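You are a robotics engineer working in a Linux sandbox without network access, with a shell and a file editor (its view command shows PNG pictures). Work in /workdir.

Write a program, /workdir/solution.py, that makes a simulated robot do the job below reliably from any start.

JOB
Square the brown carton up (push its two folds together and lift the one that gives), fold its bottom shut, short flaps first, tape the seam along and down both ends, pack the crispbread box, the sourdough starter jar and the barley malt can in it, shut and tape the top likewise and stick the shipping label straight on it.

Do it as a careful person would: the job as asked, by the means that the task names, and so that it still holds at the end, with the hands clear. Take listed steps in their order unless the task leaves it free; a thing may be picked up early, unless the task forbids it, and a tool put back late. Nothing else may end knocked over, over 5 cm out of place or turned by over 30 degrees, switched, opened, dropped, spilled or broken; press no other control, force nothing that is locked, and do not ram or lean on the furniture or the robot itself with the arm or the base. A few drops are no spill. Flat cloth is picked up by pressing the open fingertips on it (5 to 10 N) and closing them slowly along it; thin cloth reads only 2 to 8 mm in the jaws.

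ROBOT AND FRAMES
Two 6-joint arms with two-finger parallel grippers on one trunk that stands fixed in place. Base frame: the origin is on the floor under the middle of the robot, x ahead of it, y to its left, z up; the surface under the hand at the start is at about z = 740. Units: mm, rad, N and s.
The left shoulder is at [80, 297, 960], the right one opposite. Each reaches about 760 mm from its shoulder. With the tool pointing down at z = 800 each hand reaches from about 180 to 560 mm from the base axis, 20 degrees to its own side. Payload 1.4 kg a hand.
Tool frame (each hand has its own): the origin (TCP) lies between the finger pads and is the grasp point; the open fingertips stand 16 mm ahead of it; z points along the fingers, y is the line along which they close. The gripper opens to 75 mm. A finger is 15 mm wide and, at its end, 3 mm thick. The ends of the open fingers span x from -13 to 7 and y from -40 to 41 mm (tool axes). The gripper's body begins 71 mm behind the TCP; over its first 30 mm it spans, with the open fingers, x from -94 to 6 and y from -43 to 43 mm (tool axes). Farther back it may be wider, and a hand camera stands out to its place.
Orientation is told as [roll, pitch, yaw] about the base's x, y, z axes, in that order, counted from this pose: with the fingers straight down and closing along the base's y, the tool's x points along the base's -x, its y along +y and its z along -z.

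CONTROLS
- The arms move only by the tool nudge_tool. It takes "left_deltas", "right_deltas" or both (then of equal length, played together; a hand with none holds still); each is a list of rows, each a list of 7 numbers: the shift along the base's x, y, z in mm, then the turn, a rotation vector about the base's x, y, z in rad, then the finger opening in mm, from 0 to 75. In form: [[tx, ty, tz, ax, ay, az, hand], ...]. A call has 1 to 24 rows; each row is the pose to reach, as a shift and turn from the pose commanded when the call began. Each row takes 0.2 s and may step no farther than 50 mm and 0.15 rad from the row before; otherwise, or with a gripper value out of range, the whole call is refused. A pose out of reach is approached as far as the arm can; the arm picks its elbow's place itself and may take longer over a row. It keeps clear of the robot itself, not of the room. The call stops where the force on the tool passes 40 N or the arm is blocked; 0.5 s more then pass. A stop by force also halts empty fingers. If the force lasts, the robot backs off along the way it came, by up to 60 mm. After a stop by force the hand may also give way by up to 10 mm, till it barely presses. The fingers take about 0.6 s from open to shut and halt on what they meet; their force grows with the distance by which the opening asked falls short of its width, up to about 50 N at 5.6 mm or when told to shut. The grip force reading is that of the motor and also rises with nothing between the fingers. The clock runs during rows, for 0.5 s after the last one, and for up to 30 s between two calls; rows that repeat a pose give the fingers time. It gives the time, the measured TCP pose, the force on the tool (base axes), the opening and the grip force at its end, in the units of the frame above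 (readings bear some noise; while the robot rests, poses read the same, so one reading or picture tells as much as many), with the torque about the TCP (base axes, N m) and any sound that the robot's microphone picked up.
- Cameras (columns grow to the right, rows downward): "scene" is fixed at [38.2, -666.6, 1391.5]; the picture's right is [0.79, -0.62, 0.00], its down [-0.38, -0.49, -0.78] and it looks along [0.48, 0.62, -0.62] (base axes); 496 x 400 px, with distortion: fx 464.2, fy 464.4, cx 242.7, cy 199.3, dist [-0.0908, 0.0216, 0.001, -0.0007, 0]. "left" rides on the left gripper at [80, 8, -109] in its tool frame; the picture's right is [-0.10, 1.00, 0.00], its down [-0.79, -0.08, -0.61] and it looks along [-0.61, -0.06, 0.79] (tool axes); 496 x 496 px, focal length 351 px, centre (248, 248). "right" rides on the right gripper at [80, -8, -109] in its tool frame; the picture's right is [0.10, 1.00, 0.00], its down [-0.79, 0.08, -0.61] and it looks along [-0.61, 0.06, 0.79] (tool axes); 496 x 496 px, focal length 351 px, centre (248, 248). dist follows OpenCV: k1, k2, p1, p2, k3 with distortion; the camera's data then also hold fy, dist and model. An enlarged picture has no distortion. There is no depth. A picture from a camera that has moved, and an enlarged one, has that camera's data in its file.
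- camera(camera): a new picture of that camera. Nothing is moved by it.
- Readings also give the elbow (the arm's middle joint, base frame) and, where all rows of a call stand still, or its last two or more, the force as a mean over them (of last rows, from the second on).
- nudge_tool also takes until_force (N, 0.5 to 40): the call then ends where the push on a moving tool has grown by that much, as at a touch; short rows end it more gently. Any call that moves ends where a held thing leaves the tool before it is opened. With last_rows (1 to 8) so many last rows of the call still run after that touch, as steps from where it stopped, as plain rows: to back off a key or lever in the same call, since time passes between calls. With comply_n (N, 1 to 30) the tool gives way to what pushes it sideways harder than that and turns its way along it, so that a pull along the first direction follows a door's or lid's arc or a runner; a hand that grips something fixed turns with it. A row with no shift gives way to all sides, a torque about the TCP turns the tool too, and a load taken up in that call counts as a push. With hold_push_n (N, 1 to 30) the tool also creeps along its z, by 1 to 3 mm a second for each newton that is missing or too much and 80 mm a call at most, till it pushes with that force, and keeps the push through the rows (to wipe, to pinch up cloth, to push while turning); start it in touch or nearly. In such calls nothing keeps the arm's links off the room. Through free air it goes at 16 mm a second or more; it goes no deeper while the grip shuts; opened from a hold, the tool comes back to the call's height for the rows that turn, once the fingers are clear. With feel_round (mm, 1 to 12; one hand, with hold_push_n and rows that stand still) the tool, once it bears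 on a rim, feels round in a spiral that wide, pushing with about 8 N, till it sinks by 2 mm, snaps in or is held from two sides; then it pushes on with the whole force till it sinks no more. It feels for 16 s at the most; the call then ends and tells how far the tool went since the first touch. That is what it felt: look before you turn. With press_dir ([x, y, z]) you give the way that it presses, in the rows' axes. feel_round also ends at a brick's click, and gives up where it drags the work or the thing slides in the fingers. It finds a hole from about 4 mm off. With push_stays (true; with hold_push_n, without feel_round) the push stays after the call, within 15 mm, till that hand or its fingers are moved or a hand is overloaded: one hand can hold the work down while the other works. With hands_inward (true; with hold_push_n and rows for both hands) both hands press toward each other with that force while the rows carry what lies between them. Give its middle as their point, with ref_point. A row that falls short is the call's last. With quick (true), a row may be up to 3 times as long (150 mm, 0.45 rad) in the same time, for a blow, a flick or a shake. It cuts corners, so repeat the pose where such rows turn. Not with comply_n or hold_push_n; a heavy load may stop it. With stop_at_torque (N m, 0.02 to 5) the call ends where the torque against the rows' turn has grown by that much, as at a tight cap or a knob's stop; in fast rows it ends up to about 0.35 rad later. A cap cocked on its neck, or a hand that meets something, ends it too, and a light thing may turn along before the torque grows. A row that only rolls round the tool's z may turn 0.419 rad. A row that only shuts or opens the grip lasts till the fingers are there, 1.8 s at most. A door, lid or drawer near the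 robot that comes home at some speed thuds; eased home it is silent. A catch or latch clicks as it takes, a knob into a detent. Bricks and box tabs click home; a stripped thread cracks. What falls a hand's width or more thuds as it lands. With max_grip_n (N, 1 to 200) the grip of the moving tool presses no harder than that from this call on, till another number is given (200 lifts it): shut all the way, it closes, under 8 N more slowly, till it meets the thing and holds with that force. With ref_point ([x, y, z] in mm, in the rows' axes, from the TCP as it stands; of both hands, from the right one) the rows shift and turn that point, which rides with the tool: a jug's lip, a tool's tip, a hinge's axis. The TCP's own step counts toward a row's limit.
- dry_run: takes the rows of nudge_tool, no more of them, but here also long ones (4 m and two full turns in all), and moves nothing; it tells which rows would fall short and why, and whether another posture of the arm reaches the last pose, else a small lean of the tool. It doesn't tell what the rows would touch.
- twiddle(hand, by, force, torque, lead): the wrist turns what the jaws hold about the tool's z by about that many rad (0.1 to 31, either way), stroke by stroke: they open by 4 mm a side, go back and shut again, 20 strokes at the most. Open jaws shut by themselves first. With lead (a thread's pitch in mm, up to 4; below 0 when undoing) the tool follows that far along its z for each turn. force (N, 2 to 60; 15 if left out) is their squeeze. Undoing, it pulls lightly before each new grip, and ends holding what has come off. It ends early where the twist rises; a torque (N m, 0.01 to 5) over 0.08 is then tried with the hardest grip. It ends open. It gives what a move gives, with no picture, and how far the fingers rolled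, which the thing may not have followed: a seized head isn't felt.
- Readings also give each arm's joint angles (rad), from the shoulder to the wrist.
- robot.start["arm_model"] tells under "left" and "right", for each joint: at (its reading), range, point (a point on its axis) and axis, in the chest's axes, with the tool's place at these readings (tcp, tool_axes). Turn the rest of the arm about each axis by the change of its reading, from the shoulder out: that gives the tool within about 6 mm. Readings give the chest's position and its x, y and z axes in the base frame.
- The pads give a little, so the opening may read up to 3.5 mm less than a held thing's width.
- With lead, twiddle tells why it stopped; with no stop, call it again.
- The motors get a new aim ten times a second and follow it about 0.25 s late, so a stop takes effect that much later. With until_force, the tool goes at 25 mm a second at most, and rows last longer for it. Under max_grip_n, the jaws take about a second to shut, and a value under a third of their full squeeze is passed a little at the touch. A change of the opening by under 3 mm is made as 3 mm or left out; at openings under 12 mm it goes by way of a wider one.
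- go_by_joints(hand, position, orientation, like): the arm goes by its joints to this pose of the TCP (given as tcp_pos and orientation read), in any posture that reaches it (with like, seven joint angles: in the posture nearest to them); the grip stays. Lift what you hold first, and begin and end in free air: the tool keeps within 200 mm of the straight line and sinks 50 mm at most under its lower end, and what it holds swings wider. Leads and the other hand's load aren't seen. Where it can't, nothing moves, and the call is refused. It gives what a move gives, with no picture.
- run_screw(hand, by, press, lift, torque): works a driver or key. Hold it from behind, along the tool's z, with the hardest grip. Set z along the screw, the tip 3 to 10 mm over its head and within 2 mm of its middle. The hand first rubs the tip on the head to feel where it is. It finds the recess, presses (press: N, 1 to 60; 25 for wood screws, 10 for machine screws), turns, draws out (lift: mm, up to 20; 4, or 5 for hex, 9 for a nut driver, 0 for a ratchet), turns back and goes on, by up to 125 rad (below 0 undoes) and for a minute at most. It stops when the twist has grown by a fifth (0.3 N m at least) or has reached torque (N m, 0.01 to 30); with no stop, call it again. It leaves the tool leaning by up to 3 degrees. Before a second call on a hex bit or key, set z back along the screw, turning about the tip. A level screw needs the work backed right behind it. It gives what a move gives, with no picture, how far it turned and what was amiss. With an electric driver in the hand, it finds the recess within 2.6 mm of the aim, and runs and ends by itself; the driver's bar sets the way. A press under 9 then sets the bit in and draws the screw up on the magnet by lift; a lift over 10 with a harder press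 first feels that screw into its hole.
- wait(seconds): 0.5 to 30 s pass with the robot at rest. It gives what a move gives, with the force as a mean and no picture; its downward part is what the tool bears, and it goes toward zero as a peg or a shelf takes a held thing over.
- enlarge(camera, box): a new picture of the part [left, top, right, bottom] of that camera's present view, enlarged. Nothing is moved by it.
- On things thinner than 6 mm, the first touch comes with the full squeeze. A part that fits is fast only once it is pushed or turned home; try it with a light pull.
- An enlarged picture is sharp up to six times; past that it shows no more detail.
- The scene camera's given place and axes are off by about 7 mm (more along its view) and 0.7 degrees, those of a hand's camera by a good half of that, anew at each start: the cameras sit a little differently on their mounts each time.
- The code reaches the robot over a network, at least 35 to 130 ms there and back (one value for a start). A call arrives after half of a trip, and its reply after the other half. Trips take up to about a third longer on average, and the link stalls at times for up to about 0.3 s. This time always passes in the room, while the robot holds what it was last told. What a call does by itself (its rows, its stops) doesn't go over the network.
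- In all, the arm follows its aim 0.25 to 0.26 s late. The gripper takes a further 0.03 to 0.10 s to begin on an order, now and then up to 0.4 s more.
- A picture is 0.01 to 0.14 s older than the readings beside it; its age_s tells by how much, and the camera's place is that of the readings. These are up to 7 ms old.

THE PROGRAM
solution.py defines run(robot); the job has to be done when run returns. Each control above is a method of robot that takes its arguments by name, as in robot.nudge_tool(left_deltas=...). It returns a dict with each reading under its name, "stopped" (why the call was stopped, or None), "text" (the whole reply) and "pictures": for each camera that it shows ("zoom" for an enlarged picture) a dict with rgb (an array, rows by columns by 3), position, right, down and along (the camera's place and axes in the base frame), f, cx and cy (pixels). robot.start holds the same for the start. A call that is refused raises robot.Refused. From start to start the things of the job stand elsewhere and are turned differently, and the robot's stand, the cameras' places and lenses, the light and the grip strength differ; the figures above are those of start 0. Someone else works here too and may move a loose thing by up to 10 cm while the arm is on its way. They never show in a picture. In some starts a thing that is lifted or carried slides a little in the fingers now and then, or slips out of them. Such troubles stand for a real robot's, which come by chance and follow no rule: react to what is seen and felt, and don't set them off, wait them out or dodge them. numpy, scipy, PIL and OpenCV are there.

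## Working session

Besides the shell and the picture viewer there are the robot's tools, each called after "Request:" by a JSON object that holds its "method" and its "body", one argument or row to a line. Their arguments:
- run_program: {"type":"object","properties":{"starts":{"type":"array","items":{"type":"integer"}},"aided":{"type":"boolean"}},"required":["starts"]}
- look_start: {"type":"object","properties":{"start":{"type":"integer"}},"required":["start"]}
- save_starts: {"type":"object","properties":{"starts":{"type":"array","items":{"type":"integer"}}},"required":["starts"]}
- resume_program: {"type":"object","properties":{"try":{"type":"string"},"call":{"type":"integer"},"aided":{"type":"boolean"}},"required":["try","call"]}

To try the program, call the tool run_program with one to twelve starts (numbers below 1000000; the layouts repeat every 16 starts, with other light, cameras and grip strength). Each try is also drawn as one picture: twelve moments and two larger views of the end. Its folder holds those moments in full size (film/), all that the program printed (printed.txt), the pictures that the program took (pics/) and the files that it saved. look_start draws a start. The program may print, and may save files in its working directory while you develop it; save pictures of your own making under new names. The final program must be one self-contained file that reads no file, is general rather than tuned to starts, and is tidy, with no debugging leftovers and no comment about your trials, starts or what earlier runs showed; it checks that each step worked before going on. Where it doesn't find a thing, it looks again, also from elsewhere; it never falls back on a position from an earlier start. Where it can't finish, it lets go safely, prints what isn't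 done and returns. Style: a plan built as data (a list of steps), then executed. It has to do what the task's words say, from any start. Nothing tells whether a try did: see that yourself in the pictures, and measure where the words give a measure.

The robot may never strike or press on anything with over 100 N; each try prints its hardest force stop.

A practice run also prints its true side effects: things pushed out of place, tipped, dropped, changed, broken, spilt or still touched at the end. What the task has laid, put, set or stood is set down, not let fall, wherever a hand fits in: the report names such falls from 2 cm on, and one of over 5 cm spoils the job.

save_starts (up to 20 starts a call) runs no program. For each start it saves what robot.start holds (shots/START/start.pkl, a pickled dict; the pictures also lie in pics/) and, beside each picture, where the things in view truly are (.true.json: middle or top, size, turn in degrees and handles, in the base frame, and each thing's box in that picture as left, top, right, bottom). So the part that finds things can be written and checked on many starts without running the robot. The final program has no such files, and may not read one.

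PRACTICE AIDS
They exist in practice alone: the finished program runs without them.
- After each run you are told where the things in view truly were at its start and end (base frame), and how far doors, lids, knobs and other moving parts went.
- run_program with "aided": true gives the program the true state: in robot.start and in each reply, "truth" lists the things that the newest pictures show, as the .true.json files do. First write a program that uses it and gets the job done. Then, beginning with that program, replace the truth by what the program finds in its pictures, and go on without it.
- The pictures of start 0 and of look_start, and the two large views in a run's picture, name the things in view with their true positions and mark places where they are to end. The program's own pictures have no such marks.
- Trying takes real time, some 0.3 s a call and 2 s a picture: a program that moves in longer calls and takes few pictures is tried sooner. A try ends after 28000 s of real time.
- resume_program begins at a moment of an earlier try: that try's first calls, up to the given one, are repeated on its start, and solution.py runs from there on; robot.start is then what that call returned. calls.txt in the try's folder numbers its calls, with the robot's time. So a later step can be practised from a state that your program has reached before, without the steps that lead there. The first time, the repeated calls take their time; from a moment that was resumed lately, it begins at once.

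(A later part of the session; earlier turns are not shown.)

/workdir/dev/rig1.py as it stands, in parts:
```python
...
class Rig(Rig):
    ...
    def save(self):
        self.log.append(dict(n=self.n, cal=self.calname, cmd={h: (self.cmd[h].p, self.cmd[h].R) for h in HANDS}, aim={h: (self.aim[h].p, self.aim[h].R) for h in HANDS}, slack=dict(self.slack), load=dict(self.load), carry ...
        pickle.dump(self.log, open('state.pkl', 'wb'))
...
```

View /workdir/runs/123_start157/film.png

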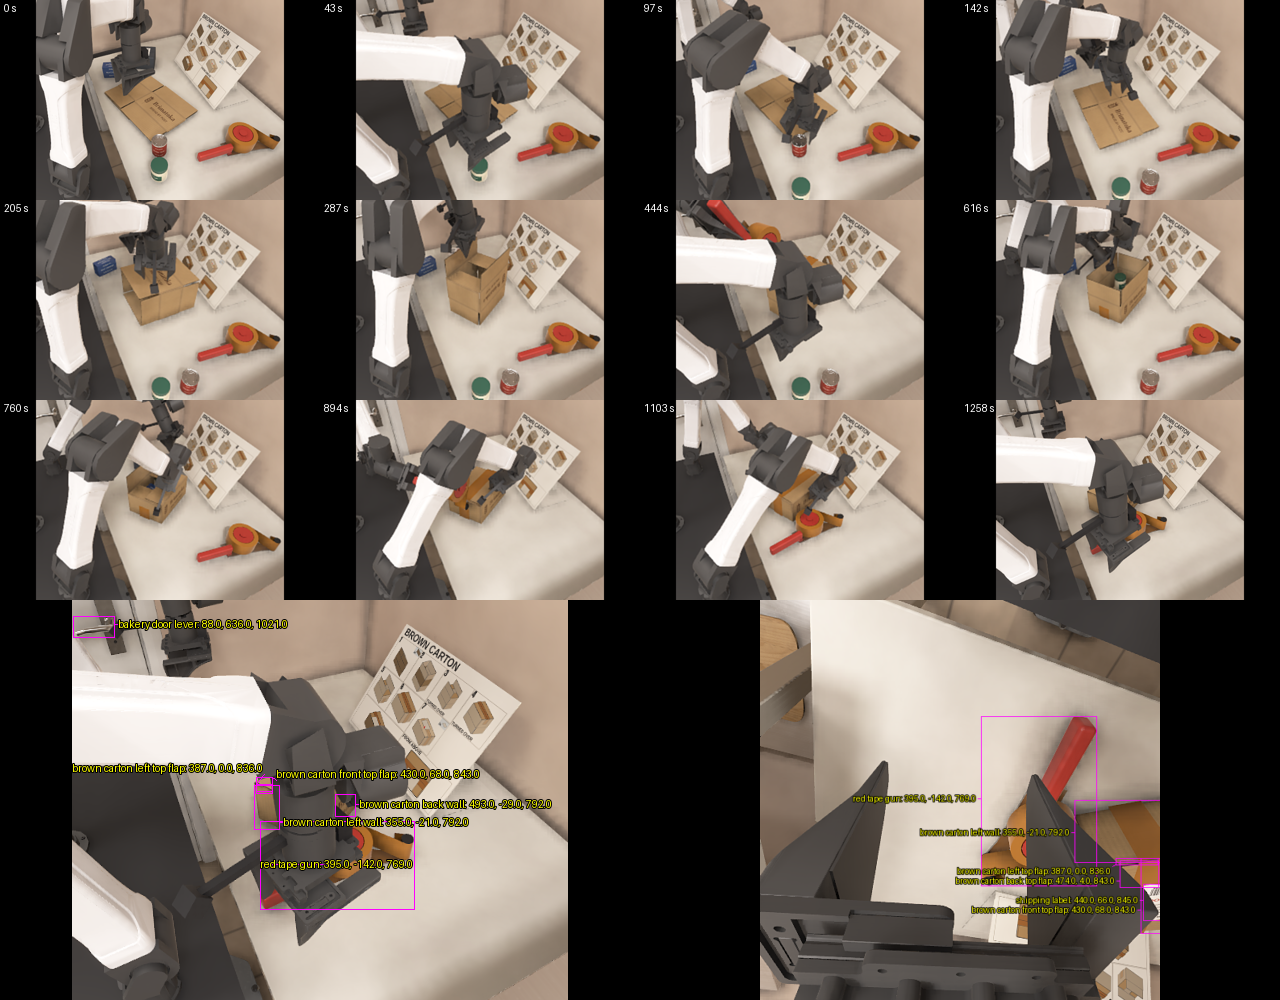

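```bash
cd /workdir; grep -H "left the tool\|has left the fingers" runs/*/printed.txt runs/*/log.txt | grep -v ">>\|TROUBLE" | awk -F: '{print}' | cut -c1-190 | sort -u | tail -40; grep -n "GUN\b\|RESTINGS\|HANDLE_Y\|ROLLER" src/40_things.py; sed -n '/^class Thing/,/^GOODS/p' src/40_things.py
```

```text
runs/029_start4/log.txt:  stopped: stopped in row 5 (left hand): the held thing left the tool; the commanded pose is now the measured one
runs/029_start4/log.txt:  stopped: stopped in row 5 (right hand): the held thing left the tool; the commanded pose is now the measured one
runs/046_start4/printed.txt:<run_path>.Trouble: stopped in row 20 (right hand): the held thing left the tool
runs/083_start0/log.txt:<run_path>.Trouble: stopped in row 7 (left hand): the held thing left the tool
runs/088_start5/log.txt:Could not pack the can: stopped in row 5 (right hand): the held thing left the tool.
runs/089_start5/log.txt:Could not fetch the tape gun for the top: the tape gun has left the fingers.
runs/102_start44/log.txt:Could not pack the can: stopped in row 5 (right hand): the held thing left the tool.
runs/105_start31/log.txt:Could not pack the can: stopped in row 5 (right hand): the held thing left the tool.
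runs/105_start31/log.txt:Could not pack the jar: stopped in row 3 (right hand): the held thing left the tool.
runs/106_start108/printed.txt:Could not put the tape gun back after the bottom: stopped in row 18 (right hand): the held thing left the tool.
runs/107_start108/log.txt:Could not fetch the tape gun for the bottom: stopped in row 3 (right hand): the held thing left the tool.
runs/107_start98/log.txt:Could not pack the crispbread: stopped in row 1 (left hand): the held thing left the tool.
runs/123_start157/printed.txt:Could not put the tape gun back after the top: stopped in row 15 (right hand): the held thing left the tool.
runs/123_start161/printed.txt:Could not put the tape gun back after the top: stopped in row 6 (right hand): the held thing left the tool.
runs/123_start167/printed.txt:Could not fetch the tape gun for the top: stopped in row 1 (right hand): the held thing left the tool.
72:HANDLE_Y, ROLLER = -18.3, vec(140, -49, 0)
73:GUN = Thing('tape gun', [('red', box_corners((-153, HANDLE_Y - 10, -16), (-27, HANDLE_Y + 10, 16))),
76:                         ('orange', drum_corners(ROLLER[:2], 12.5, -24, 24)),
79:            [(x, HANDLE_Y, 0, 19) for x in range(-137, -20, 28)] + [(36, 10, 0, 57), (95, -25, 0, 30), (132, -40, 0, 27)],
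80:            4.4, (HANDLE_Y, 20.0), FULL_GRIP)
83:RESTINGS = {GUN.name: [GUN], JAR.name: [JAR, JAR.toppled()], CAN.name: [CAN, CAN.toppled()],
class Thing:
    """A rigid thing on the table: coloured convex parts and the box that bounds it, in its own axes."""

    least_match = 0.45
    plane = np.eye(3)

    def __init__(self, name, shapes, low, high, period, balls=(), weight=0.0, handle=None, squeeze=20):
        self.name, self.shapes, self.low, self.high = name, shapes, vec(*low), vec(*high)
        self.period, self.round_one = period, period == 0
        self.balls, self.weight, self.squeeze, self.kind = np.array(balls, float), weight, squeeze, self
        self.grip_y, self.width = handle or (0.0, 2 * self.high[1])
        self.girth = 2 * float(np.sum(self.high[:2] - self.low[:2]))
        self.spread = vec(30, 30, 0.01 if self.round_one else 15)
        self.pose = Pose((0, 0, TABLE - self.low[2]))

    def moved(self, pose):
        twin = object.__new__(type(self))
        twin.__dict__.update(self.__dict__, pose=pose)
        return twin

    def varied(self, values):
        return self.moved(self.pose.turned(self.plane[:, 2], values[2]).shifted(self.plane[:, :2] @ values[:2]))

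    def toppled(self):
        """The thing fallen over about its y."""
        twin = self.moved(Pose(level(self.pose.p, TABLE + self.high[0]), turn(Y, 90)))
        twin.period, twin.spread = 360, vec(30, 30, 15)
        return twin

    @property
    def upright(self):
        return self.pose.R[2, 2] > 0.9

    def between(self, tool):
        """The thing, given in tool axes, as it may lie between the jaws of a tool with that pose."""
        twin = self.moved(tool * self.pose)
        twin.plane, twin.spread, twin.least_match = tool.R[:, [2, 0, 1]], vec(12, 12, 8), 0.25
        return twin

    def parts(self):
        return [(kind, self.pose(corners)) for kind, corners in self.shapes]

    def block(self):
        return block(self.pose, self.low, self.high)

    def blocks(self):
        return [self.block()]

    def footprint(self):
        """Points round the box that bounds it, just above the table."""
        pose, half = self.block()
        corners = pose(CORNERS * half)
        return np.array([level(a + share * (b - a), TABLE + 5) for a, b in itertools.combinations(corners, 2)
                         for share in (0, 0.25, 0.5, 0.75, 1)])


JAR = Thing('sourdough starter jar', [('green', drum_corners((0, 0), 27, 24, 36))],
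            (-27, -27, -36), (27, 27, 36), 0, [(0, 0, z, 29) for z in (-12, 14)], 1.5)
CAN = Thing('barley malt can', [('red', drum_corners((0, 0), 26, -33, 33)), ('blank', drum_corners((0, 0), 28, 33, 41))],
            (-26, -26, -35), (26, 26, 35), 0, [(0, 0, z, 28) for z in (-12, 14)], 1.5)
CRISPBREAD, FLAT_CRISPBREAD = (
    Thing('crispbread box', [('blue', box_corners(-half, half))], -half, half, 180,
          [(x, (half[1] - 24) * side, (half[2] - 21) * side, 28) for x in (-33, 0, 33) for side in (-1, 1)], 1.0)
    for half in (vec(55, 24, 33), vec(55, 33, 24)))
GOODS = (CRISPBREAD, JAR, CAN)
```

```bash
cd /workdir; sed -n 66,90p src/40_things.py; cat runs/106_start108/printed.txt | cut -c1-250; rm -f tmp/a.png; python3 - <<'E'
from PIL import Image, ImageDraw
import glob
def pics(run, lo, hi):
    return [f for f in sorted(glob.glob(f'/workdir/runs/{run}/pics/*.png'), key=lambda p:int(p.split('/')[-1].split('_')[0])) if lo<=int(f.split('/')[-1].split('_')[0])<=hi]
fs = pics('123_start157', 570, 605)[:11] + sorted(glob.glob('/workdir/runs/106_start108/film/*.png'))[-2:] + pics('106_start108', 0, 9999)[-2:]
W=Image.new('RGB',(1600,960))
for i,f in enumerate(fs[:15]):
    im=Image.open(f).convert('RGB').resize((320,320)); ImageDraw.Draw(im).text((4,4),f.split('/')[-1],fill=(255,0,0)); W.paste(im,((i%5)*320,(i//5)*320))
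W.save('/workdir/tmp/a.png')
E
```

```text
    Thing('crispbread box', [('blue', box_corners(-half, half))], -half, half, 180,
          [(x, (half[1] - 24) * side, (half[2] - 21) * side, 28) for x in (-33, 0, 33) for side in (-1, 1)], 1.0)
    for half in (vec(55, 24, 33), vec(55, 33, 24)))
GOODS = (CRISPBREAD, JAR, CAN)

# The tape gun's axes: x toward its nose, y toward its blade, z up as it lies.
HANDLE_Y, ROLLER = -18.3, vec(140, -49, 0)
GUN = Thing('tape gun', [('red', box_corners((-153, HANDLE_Y - 10, -16), (-27, HANDLE_Y + 10, 16))),
                         ('orange', drum_corners((36, 10), 52.5, -24, 24)),
                         ('orange', prism_corners([(83, 33), (84, 34), (131, -57), (130, -58)], -24, 24)),
                         ('orange', drum_corners(ROLLER[:2], 12.5, -24, 24)),
                         ('blank', prism_corners([(-41, 21), (-41, -33), (128, -52), (140, -28), (-10, 23)], -29, -25))],
            (-153, -62, -29), (153, 63, 29), 360,
            [(x, HANDLE_Y, 0, 19) for x in range(-137, -20, 28)] + [(36, 10, 0, 57), (95, -25, 0, 30), (132, -40, 0, 27)],
            4.4, (HANDLE_Y, 20.0), FULL_GRIP)

# How a thing may lie after it has slipped from the fingers.
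RESTINGS = {GUN.name: [GUN], JAR.name: [JAR, JAR.toppled()], CAN.name: [CAN, CAN.toppled()],
            CRISPBREAD.name: [CRISPBREAD, FLAT_CRISPBREAD, CRISPBREAD.toppled()]}

# The feeder's x points from the label's free end, which is toward the robot, to its far end; the label's middle is its origin.
FEEDER = Thing('label feeder', [('dark', box_corners((-22, -59, -75), (84, 59, -1))),
                                ('pale', box_corners((-26, -38, -0.1), (57, 38, 0))),
                                ('blank', box_corners((-60, -42, -3), (-22, 42, 1)))], (-57, -60, -75), (85, 60, 1), 180)

Could not put the tape gun back after the bottom: stopped in row 18 (right hand): the held thing left the tool.
Could not put the tape gun back after the bottom: the tape gun is not to be seen.
Could not put the tape gun back after the bottom: the tape gun is not to be seen.
Could not put the tape gun back after the bottom: the tape gun is not to be seen.
Traceback (most recent call last):
  File "solution.py", line 2495, in run
    action(bench)
    ~~~~~~^^^^^^^
  File "solution.py", line 2097, in put_gun_back
    if not bench.held and astray(leeway):
                          ~~~~~~^^^^^^^^
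  File "solution.py", line 2089, in astray
    shift, angle = bench.things[GUN.name].pose.gap_to(home)
                   ~~~~~~~~~~~~^^^^^^^^^^
KeyError: 'tape gun'
```

View /workdir/tmp/a.png

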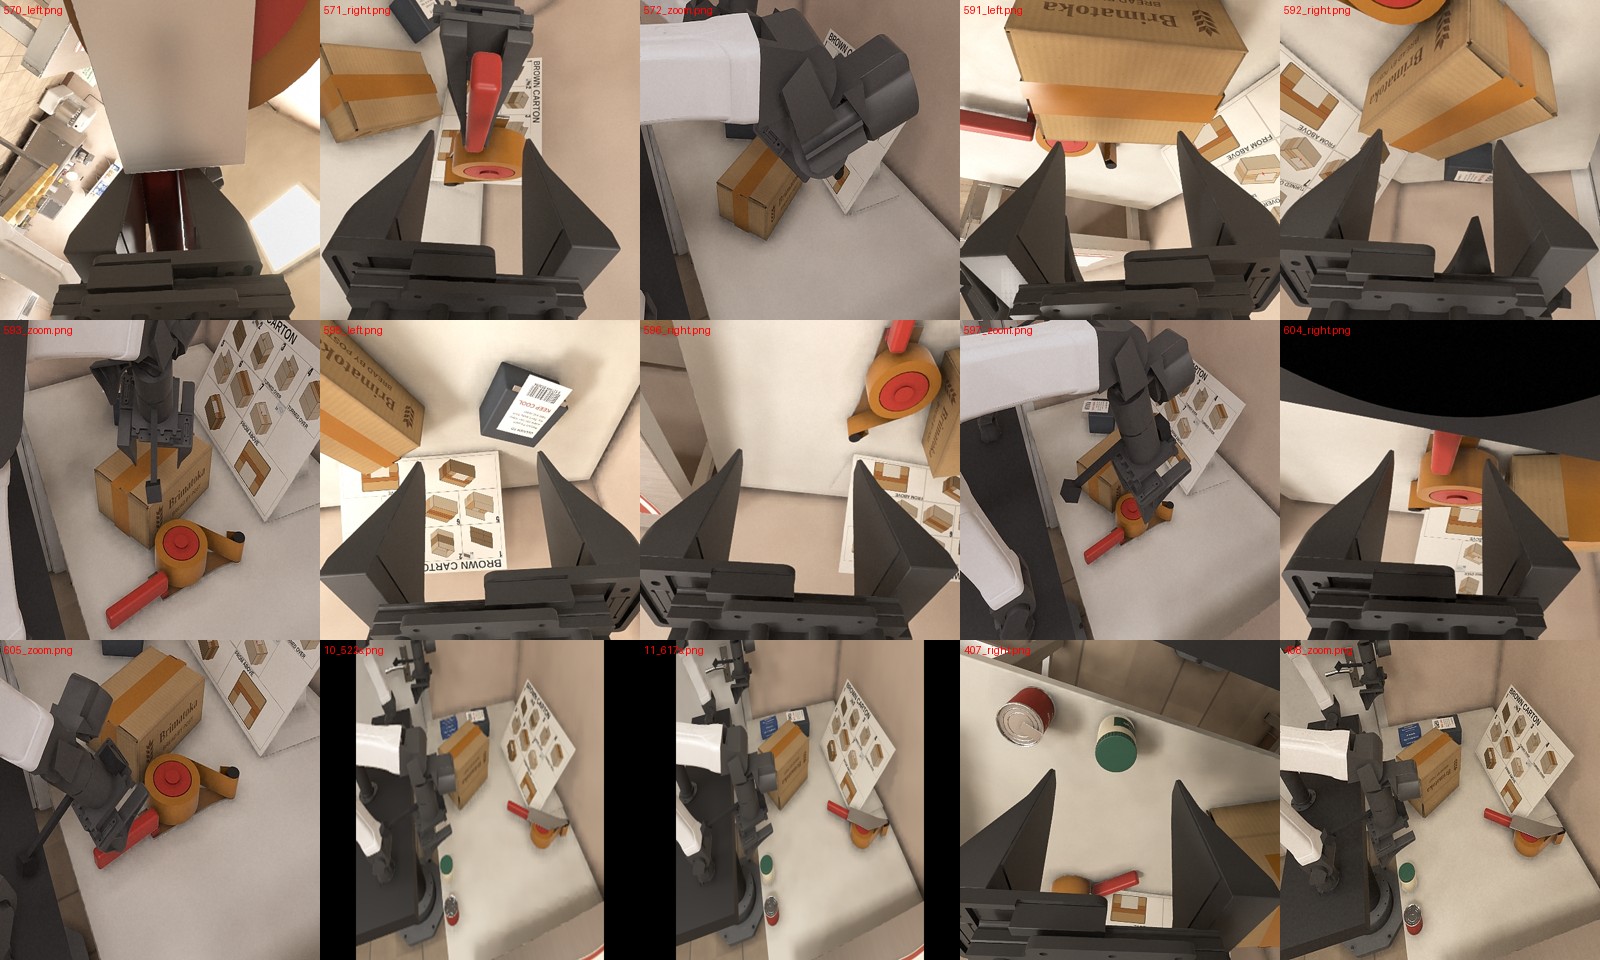

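```bash
cd /workdir; rm -f tmp/a.png; ls runs/123_start151/pics | grep png | sort -n | awk -F_ '$1>300 && $1<470' | tr '\n' ' '; python3 - <<'E'
from PIL import Image, ImageDraw
import glob
def pics(run, lo, hi):
    return [f for f in sorted(glob.glob(f'/workdir/runs/{run}/pics/*.png'), key=lambda p:int(p.split('/')[-1].split('_')[0])) if lo<=int(f.split('/')[-1].split('_')[0])<=hi]
fs = [f for f in pics('123_start151', 335, 450) if 'left' not in f]
print(len(fs))
W=Image.new('RGB',(1800,1200))
for i,f in enumerate(fs[:24]):
    im=Image.open(f).convert('RGB').resize((300,300)); ImageDraw.Draw(im).text((4,4),f.split('/')[-1],fill=(255,0,0)); W.paste(im,((i%6)*300,(i//6)*300))
W.save('/workdir/tmp/a.png')
E
```

```text
301_zoom.png 305_left.png 306_right.png 307_zoom.png 316_left.png 317_right.png 318_zoom.png 321_left.png 322_right.png 323_zoom.png 329_left.png 330_right.png 331_zoom.png 335_right.png 336_zoom.png 344_left.png 345_zoom.png 354_right.png 355_left.png 356_zoom.png 366_right.png 367_zoom.png 376_left.png 377_zoom.png 392_right.png 393_zoom.png 395_left.png 396_right.png 397_zoom.png 400_right.png 401_left.png 402_zoom.png 412_right.png 413_zoom.png 422_left.png 423_zoom.png 433_left.png 434_zoom.png 440_right.png 441_zoom.png 451_right.png 452_left.png 453_zoom.png 20
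```

View /workdir/tmp/a.png

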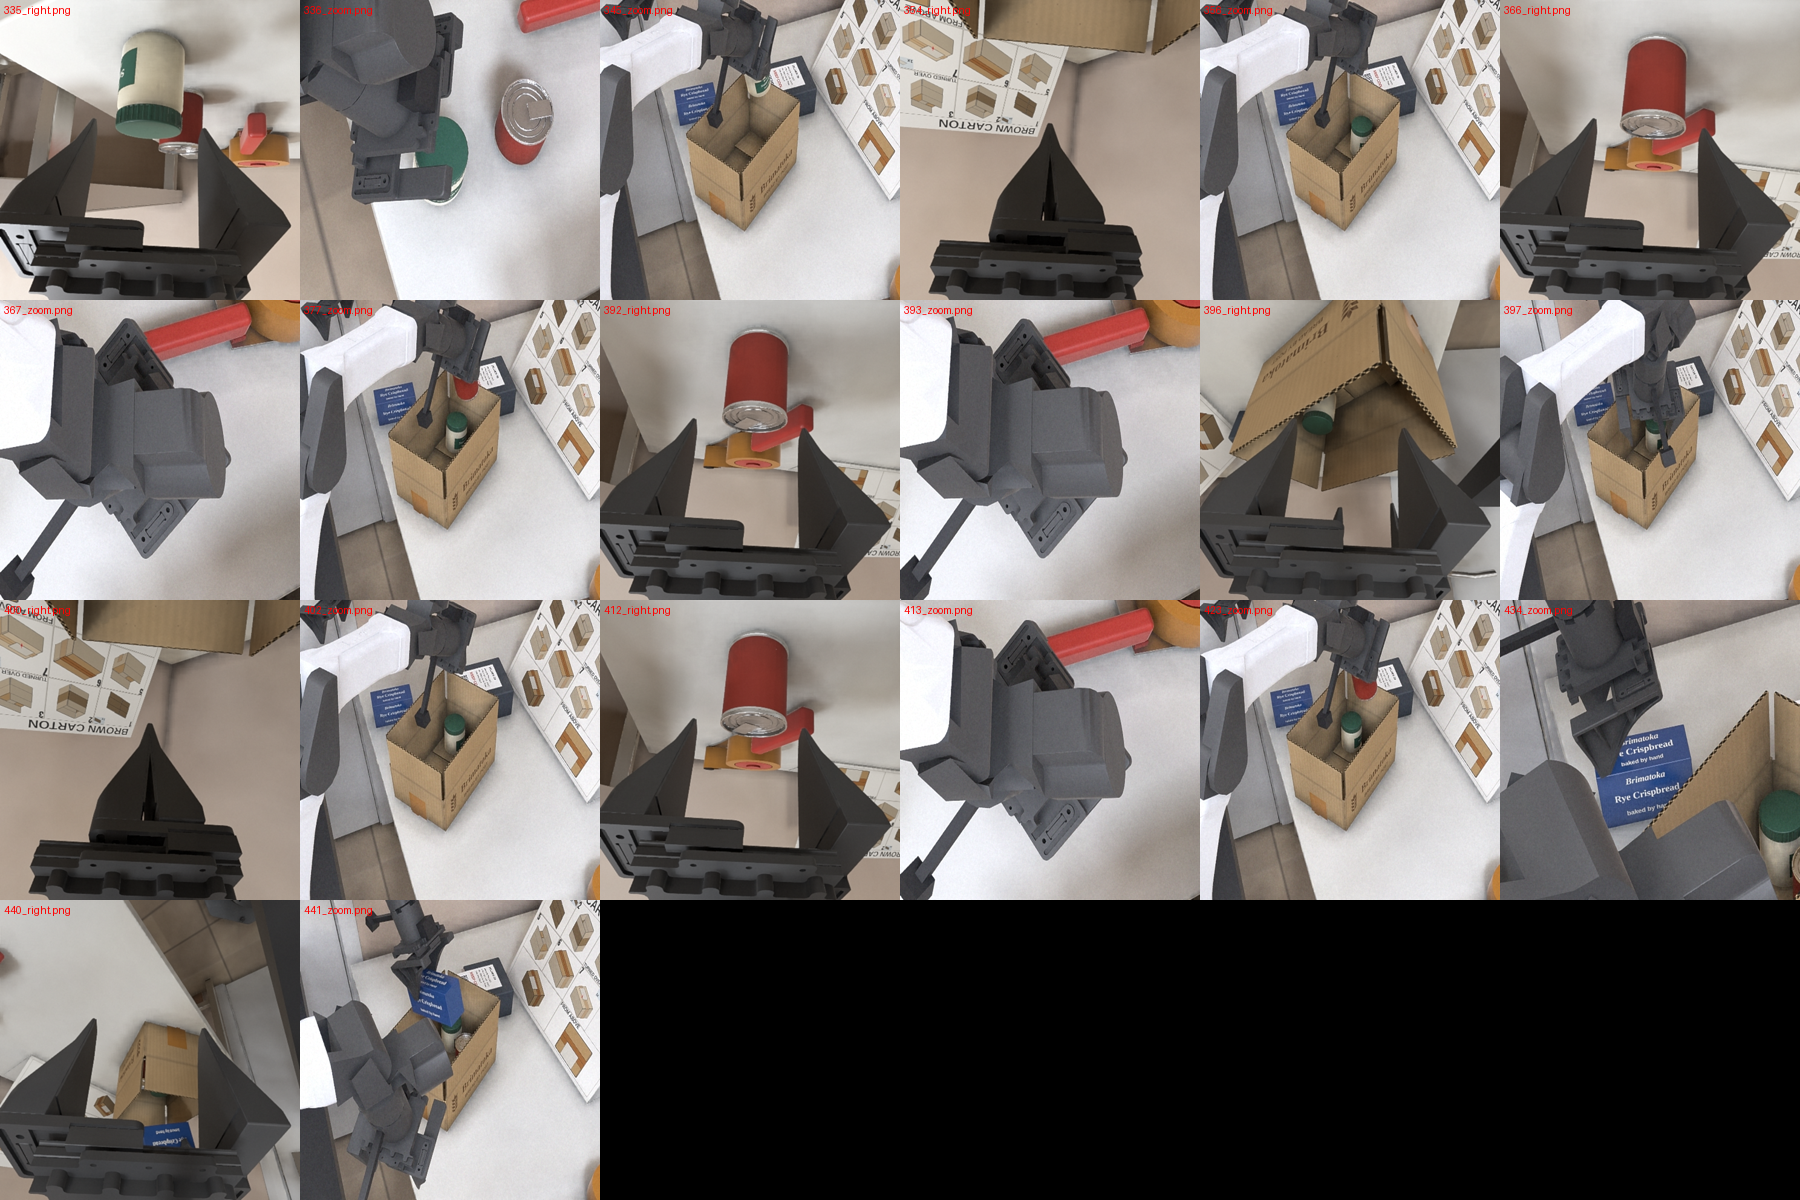

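```bash
cd /workdir; cmp solution.py solution_122.py && echo same; wc -l solution.py src/*.py; diff -r src src_122 && echo srcsame
```

```text
same
  2555 solution.py
   249 src/10_geometry.py
   433 src/20_arms.py
   321 src/30_vision.py
   212 src/40_things.py
   267 src/50_bench.py
   133 src/60_goods.py
   289 src/70_carton.py
   169 src/75_flaps.py
   174 src/80_tape.py
    89 src/85_pack.py
   115 src/87_label.py
   104 src/90_plan.py
  5110 total
srcsame
```

```bash
cd /workdir; cat src/80_tape.py
```

```text
# ---------------------------------------------------------------- the tape gun

GUN_GRIP = {'right': Pose((-115, HANDLE_Y, 3), tool_axes(vec(sin(35), 0, -cos(35)), -X)),
            'left': Pose((-50, HANDLE_Y, 0), tool_axes(vec(sin(10), 0, cos(10)), X))}
HANDOVER = placed(vec(420, -140, 1110), turn(Y, 45) @ turn(X, 90), vec(-75, HANDLE_Y, 0))


def hand_over(bench, giver):
    """The other hand takes the gun by its handle from the opposite side."""
    arms, taker = bench.arms, OTHER[giver]
    bench.go({giver: HANDOVER * bench.held[giver].pose.inv()}, pace=25)
    bench.go({taker: Way(backed_off(HANDOVER * GUN_GRIP[taker], 70), 60)})
    gun = bench.look_in_hand(giver, HANDS)
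    crowding = 68 - abs(gun.pose.inv().p[0] - GUN_GRIP[taker].p[0])
    shift = np.clip(crowding, 0, 3 if taker == 'left' else 22) * SIDE[taker] * X
    grip = arms.pose(giver) * gun.pose * GUN_GRIP[taker].shifted(shift)
    arms.run({taker: Way(backed_off(grip, 35), pace=15)}, {taker: Way(grip, pace=10, rest=1)})
    arms.settle(taker)
    arms.grip([taker], 0, GUN.width)
    taken = bench.grips(taker, GUN)
    if taken:
        bench.hold(taker, gun, arms.pose(taker).inv() * arms.pose(giver) * gun.pose)
        bench.release(giver)
        arms.slacken(taker)
        arms.run({hand: Way(arms.aim(hand)) for hand in HANDS})
    arms.grip(bench.free, 60)
    arms.run({hand: Way(backed_off(arms.aim(hand), 70), pace=15) for hand in bench.free})
    if not taken:
        raise Trouble('the fingers have missed the tape gun')


def pick_gun(bench):
    bench.go({'left': HOME['left']})
    take(bench, 'right', bench.things[GUN.name], GUN_GRIP['right'], 60)
    bench.lift('right', 75)
    bench.look_in_hand('right', ['right'])


def put_gun_back(bench):
    def astray(leeway):
        shift, angle = bench.things[GUN.name].pose.gap_to(home)
        return max(shift, 100 * angle) > leeway

    if 'left' in bench.held:
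        hand_over(bench, 'left')
        bench.go({'left': HOME['left']})
    home = bench.homes[GUN.name]
    for leeway in (25, 32):
        if not bench.held and astray(leeway):
            pick_gun(bench)
        if bench.held:
            bench.go({'right': home.shifted(45 * Z) * bench.held['right'].pose.inv()}, pace=25)
            bench.arms.run({'right': Way(home.shifted(22 * Z) * bench.look_in_hand('right', ['right']).pose.inv(), pace=8)})
            set_down(bench, 'right', home, 60)
            bench.look(bench.things[GUN.name], ['right'])
    if astray(42):
        raise Trouble('the tape gun is not back in its place')


def fetch_gun(bench):
    """The right hand picks the gun up and gives it to the left one, once the carton stands ready."""
    if 'right' in bench.held or not at_site(bench):
        put_gun_back(bench)
        bring_round(bench)
    if not bench.held:
        pick_gun(bench)
        hand_over(bench, 'right')


# The roller's middle is that far from the lid's middle when it is on an end wall, and that high when it is on the lid.
ON_END, ON_LID, TAIL = LONG / 2 + CARD + 12, 12.0, 46.0
GUN_TILT = ((-100, -20, 60, 100, ON_END, ON_END + 45), (-84, -96, -115, -127, -135, -122))


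class Stroke:
    """Runs the gun's roller up the far end, along the seam and down the near end, in the lid's axes.

    The arm gives so much that a hard-pressed roller would shoot round the edges, so it eases off there.
    """

    def __init__(self, bench):
        self.arms, self.lid, self.gun = bench.arms, bench.carton.lid(), bench.held['left'].pose
        self.torn = False

    def way(self, along, height, forward=0.0, downward=0.0, pace=8):
        R = self.lid.R @ turn(Y, -np.interp(along, *GUN_TILT)) @ turn(X, -90)
        return Way(placed(self.lid((along, 0, height)), R, ROLLER) * self.gun.inv(), None,
                   self.lid.R @ vec(forward, 0, -downward), self.gun(ROLLER), pace)

    def roll(self, *stations):
        """Takes the roller through the stations and tells how far along and how high it then is."""
        self.arms.run(*[{'left': self.way(*station)} for station in stations])
        return self.lid.inv()((self.arms.pose('left') * self.gun)(ROLLER))[::2]

    def begin(self):
        along, _ = self.roll((-ON_END - 14, -TAIL, 0, 0, 15), (-ON_END - 3, -TAIL, 0, 0, 4), (-ON_END, -TAIL, 5.5))
        if abs(along + ON_END) > 20:
            raise Trouble('the roller does not find the far end')
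        self.lid = self.lid * Pose((along + ON_END) * X)
        self.roll((-ON_END, -10, 5.5), (-ON_END - 2, -8), (-ON_END - 2, 8), (12 - ON_END, ON_LID + 9), (-101, ON_LID + 4, 0, 0, 4))
        if 'rip' not in self.arms.heard:
            raise Trouble('the tape does not take on the far end')
        if self.roll((-101, ON_LID, 0, 7), (-85, ON_LID, 0.8, 7))[0] < -105:
            raise Trouble('the roller does not come onto the lid')
        self.along_lid(-60, -28)

    def along_lid(self, *stations):
        along, height = self.roll(*[(along, ON_LID, 0.8, 7) for along in stations])
        if abs(along - stations[-1]) > 25 or abs(height - ON_LID) > 20:
            raise Trouble('the roller does not run along the lid')

    def finish(self):
        self.roll((103, ON_LID, 0.8, 5.5))
        for beyond in range(3, 25, 3):
            along, height = self.roll((ON_END + beyond, -14, 0, 0, 4))
            if along > ON_END:
                break
        else:
            raise Trouble('the roller does not come over the near edge')
        self.roll((ON_END + 4, min(height, -17), 0, 0, 4), (ON_END, min(height, -17), -5.5), (ON_END, -TAIL, -5.5))
        self.torn = 'snap' in self.arms.heard
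        self.roll((ON_END + 15, -TAIL), (ON_END + 40, 0, 0, 0, 15), (ON_END + 45, 75, 0, 0, 15))


def straddling(carton, height, gap, force=0.0, pace=5):
    """The Way that has the right hand's open fingertips on both long flaps."""
    lid = carton.lid()
    return {'right': Way(placed(lid((66, 0, height + 2)), down(lid.yaw + 180, 40)), gap, -force * Z, pace=pace)}


def pinning(carton, height, force=0.0, pace=10):
    """The Way that has the right hand's closed fingertips on the lid, beside the tape."""
    lid = carton.lid()
    return {'right': Way(placed(lid((-5, 58, height + 2)), down(lid.yaw + 158, 20, 40)), 0, -force * Z, pace=pace)}


def tape(bench):
    """The right hand keeps the flaps shut, and later the carton still, while the left one lays the tape."""
    arms = bench.arms
    approach(bench, lambda carton: [{**straddling(carton, 75, 66), 'left': Stroke(bench).way(-ON_END - 25, 50)}])
    bench.look_in_hand('left', ['right'])
    carton, stroke = bench.carton, Stroke(bench)
    arms.run(*[straddling(carton, *station) for station in ((42, 66, 0, 12), (25, 62, 8), (8, 54, 14), (0, 50, 22))])
    if arms.tip('right')[2] > carton.lid().p[2] + 12:
        raise Trouble('the flaps do not shut')
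    bench.put(carton.with_flaps(range(4), 90))
    arms.heard = ''
    stroke.begin()
    arms.run(straddling(carton, 0, 50), straddling(carton, 40, 50, pace=15))
    bench.go({'right': Way(HOME['right'], 0)})
    stroke.along_lid(20, 60, 92)
    bench.go(pinning(carton, 40))
    arms.run(pinning(carton, 6), pinning(carton, 0, 18, 4))
    stroke.finish()
    arms.run(pinning(carton, 0), pinning(carton, 40))
    bench.go({'right': HOME['right']})
    if stroke.torn:
        raise Trouble('the tape has torn on the way')


def check_tape(bench):
    """The flaps stay shut, and tape shows along the seam and down the near end, wherever these are in view."""
    carton = bench.inspect()

    def shades(view, strip):
        spots = [[(along, across, height) for across in (-12, -6, 6, 12)] for along, height in strip]
        return bench.eyes.shade([view], carton.lid()(spots), 'orange').mean(1)

    seam = np.fmax.reduce([shades(view, [(along, 1) for along in range(-90, 91, 10)]) for view in bench.sights])
    end = np.array([shades(view, [(LONG / 2 + CARD, -drop) for drop in (15, 25, 35)]) for view in bench.sights[-2:]])
    if carton.upper_flaps.min() < 80 or np.sum(seam < 0.5) > 2 or np.all(end < 0.4):
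        raise Trouble('the seam is not taped from end to end')
```

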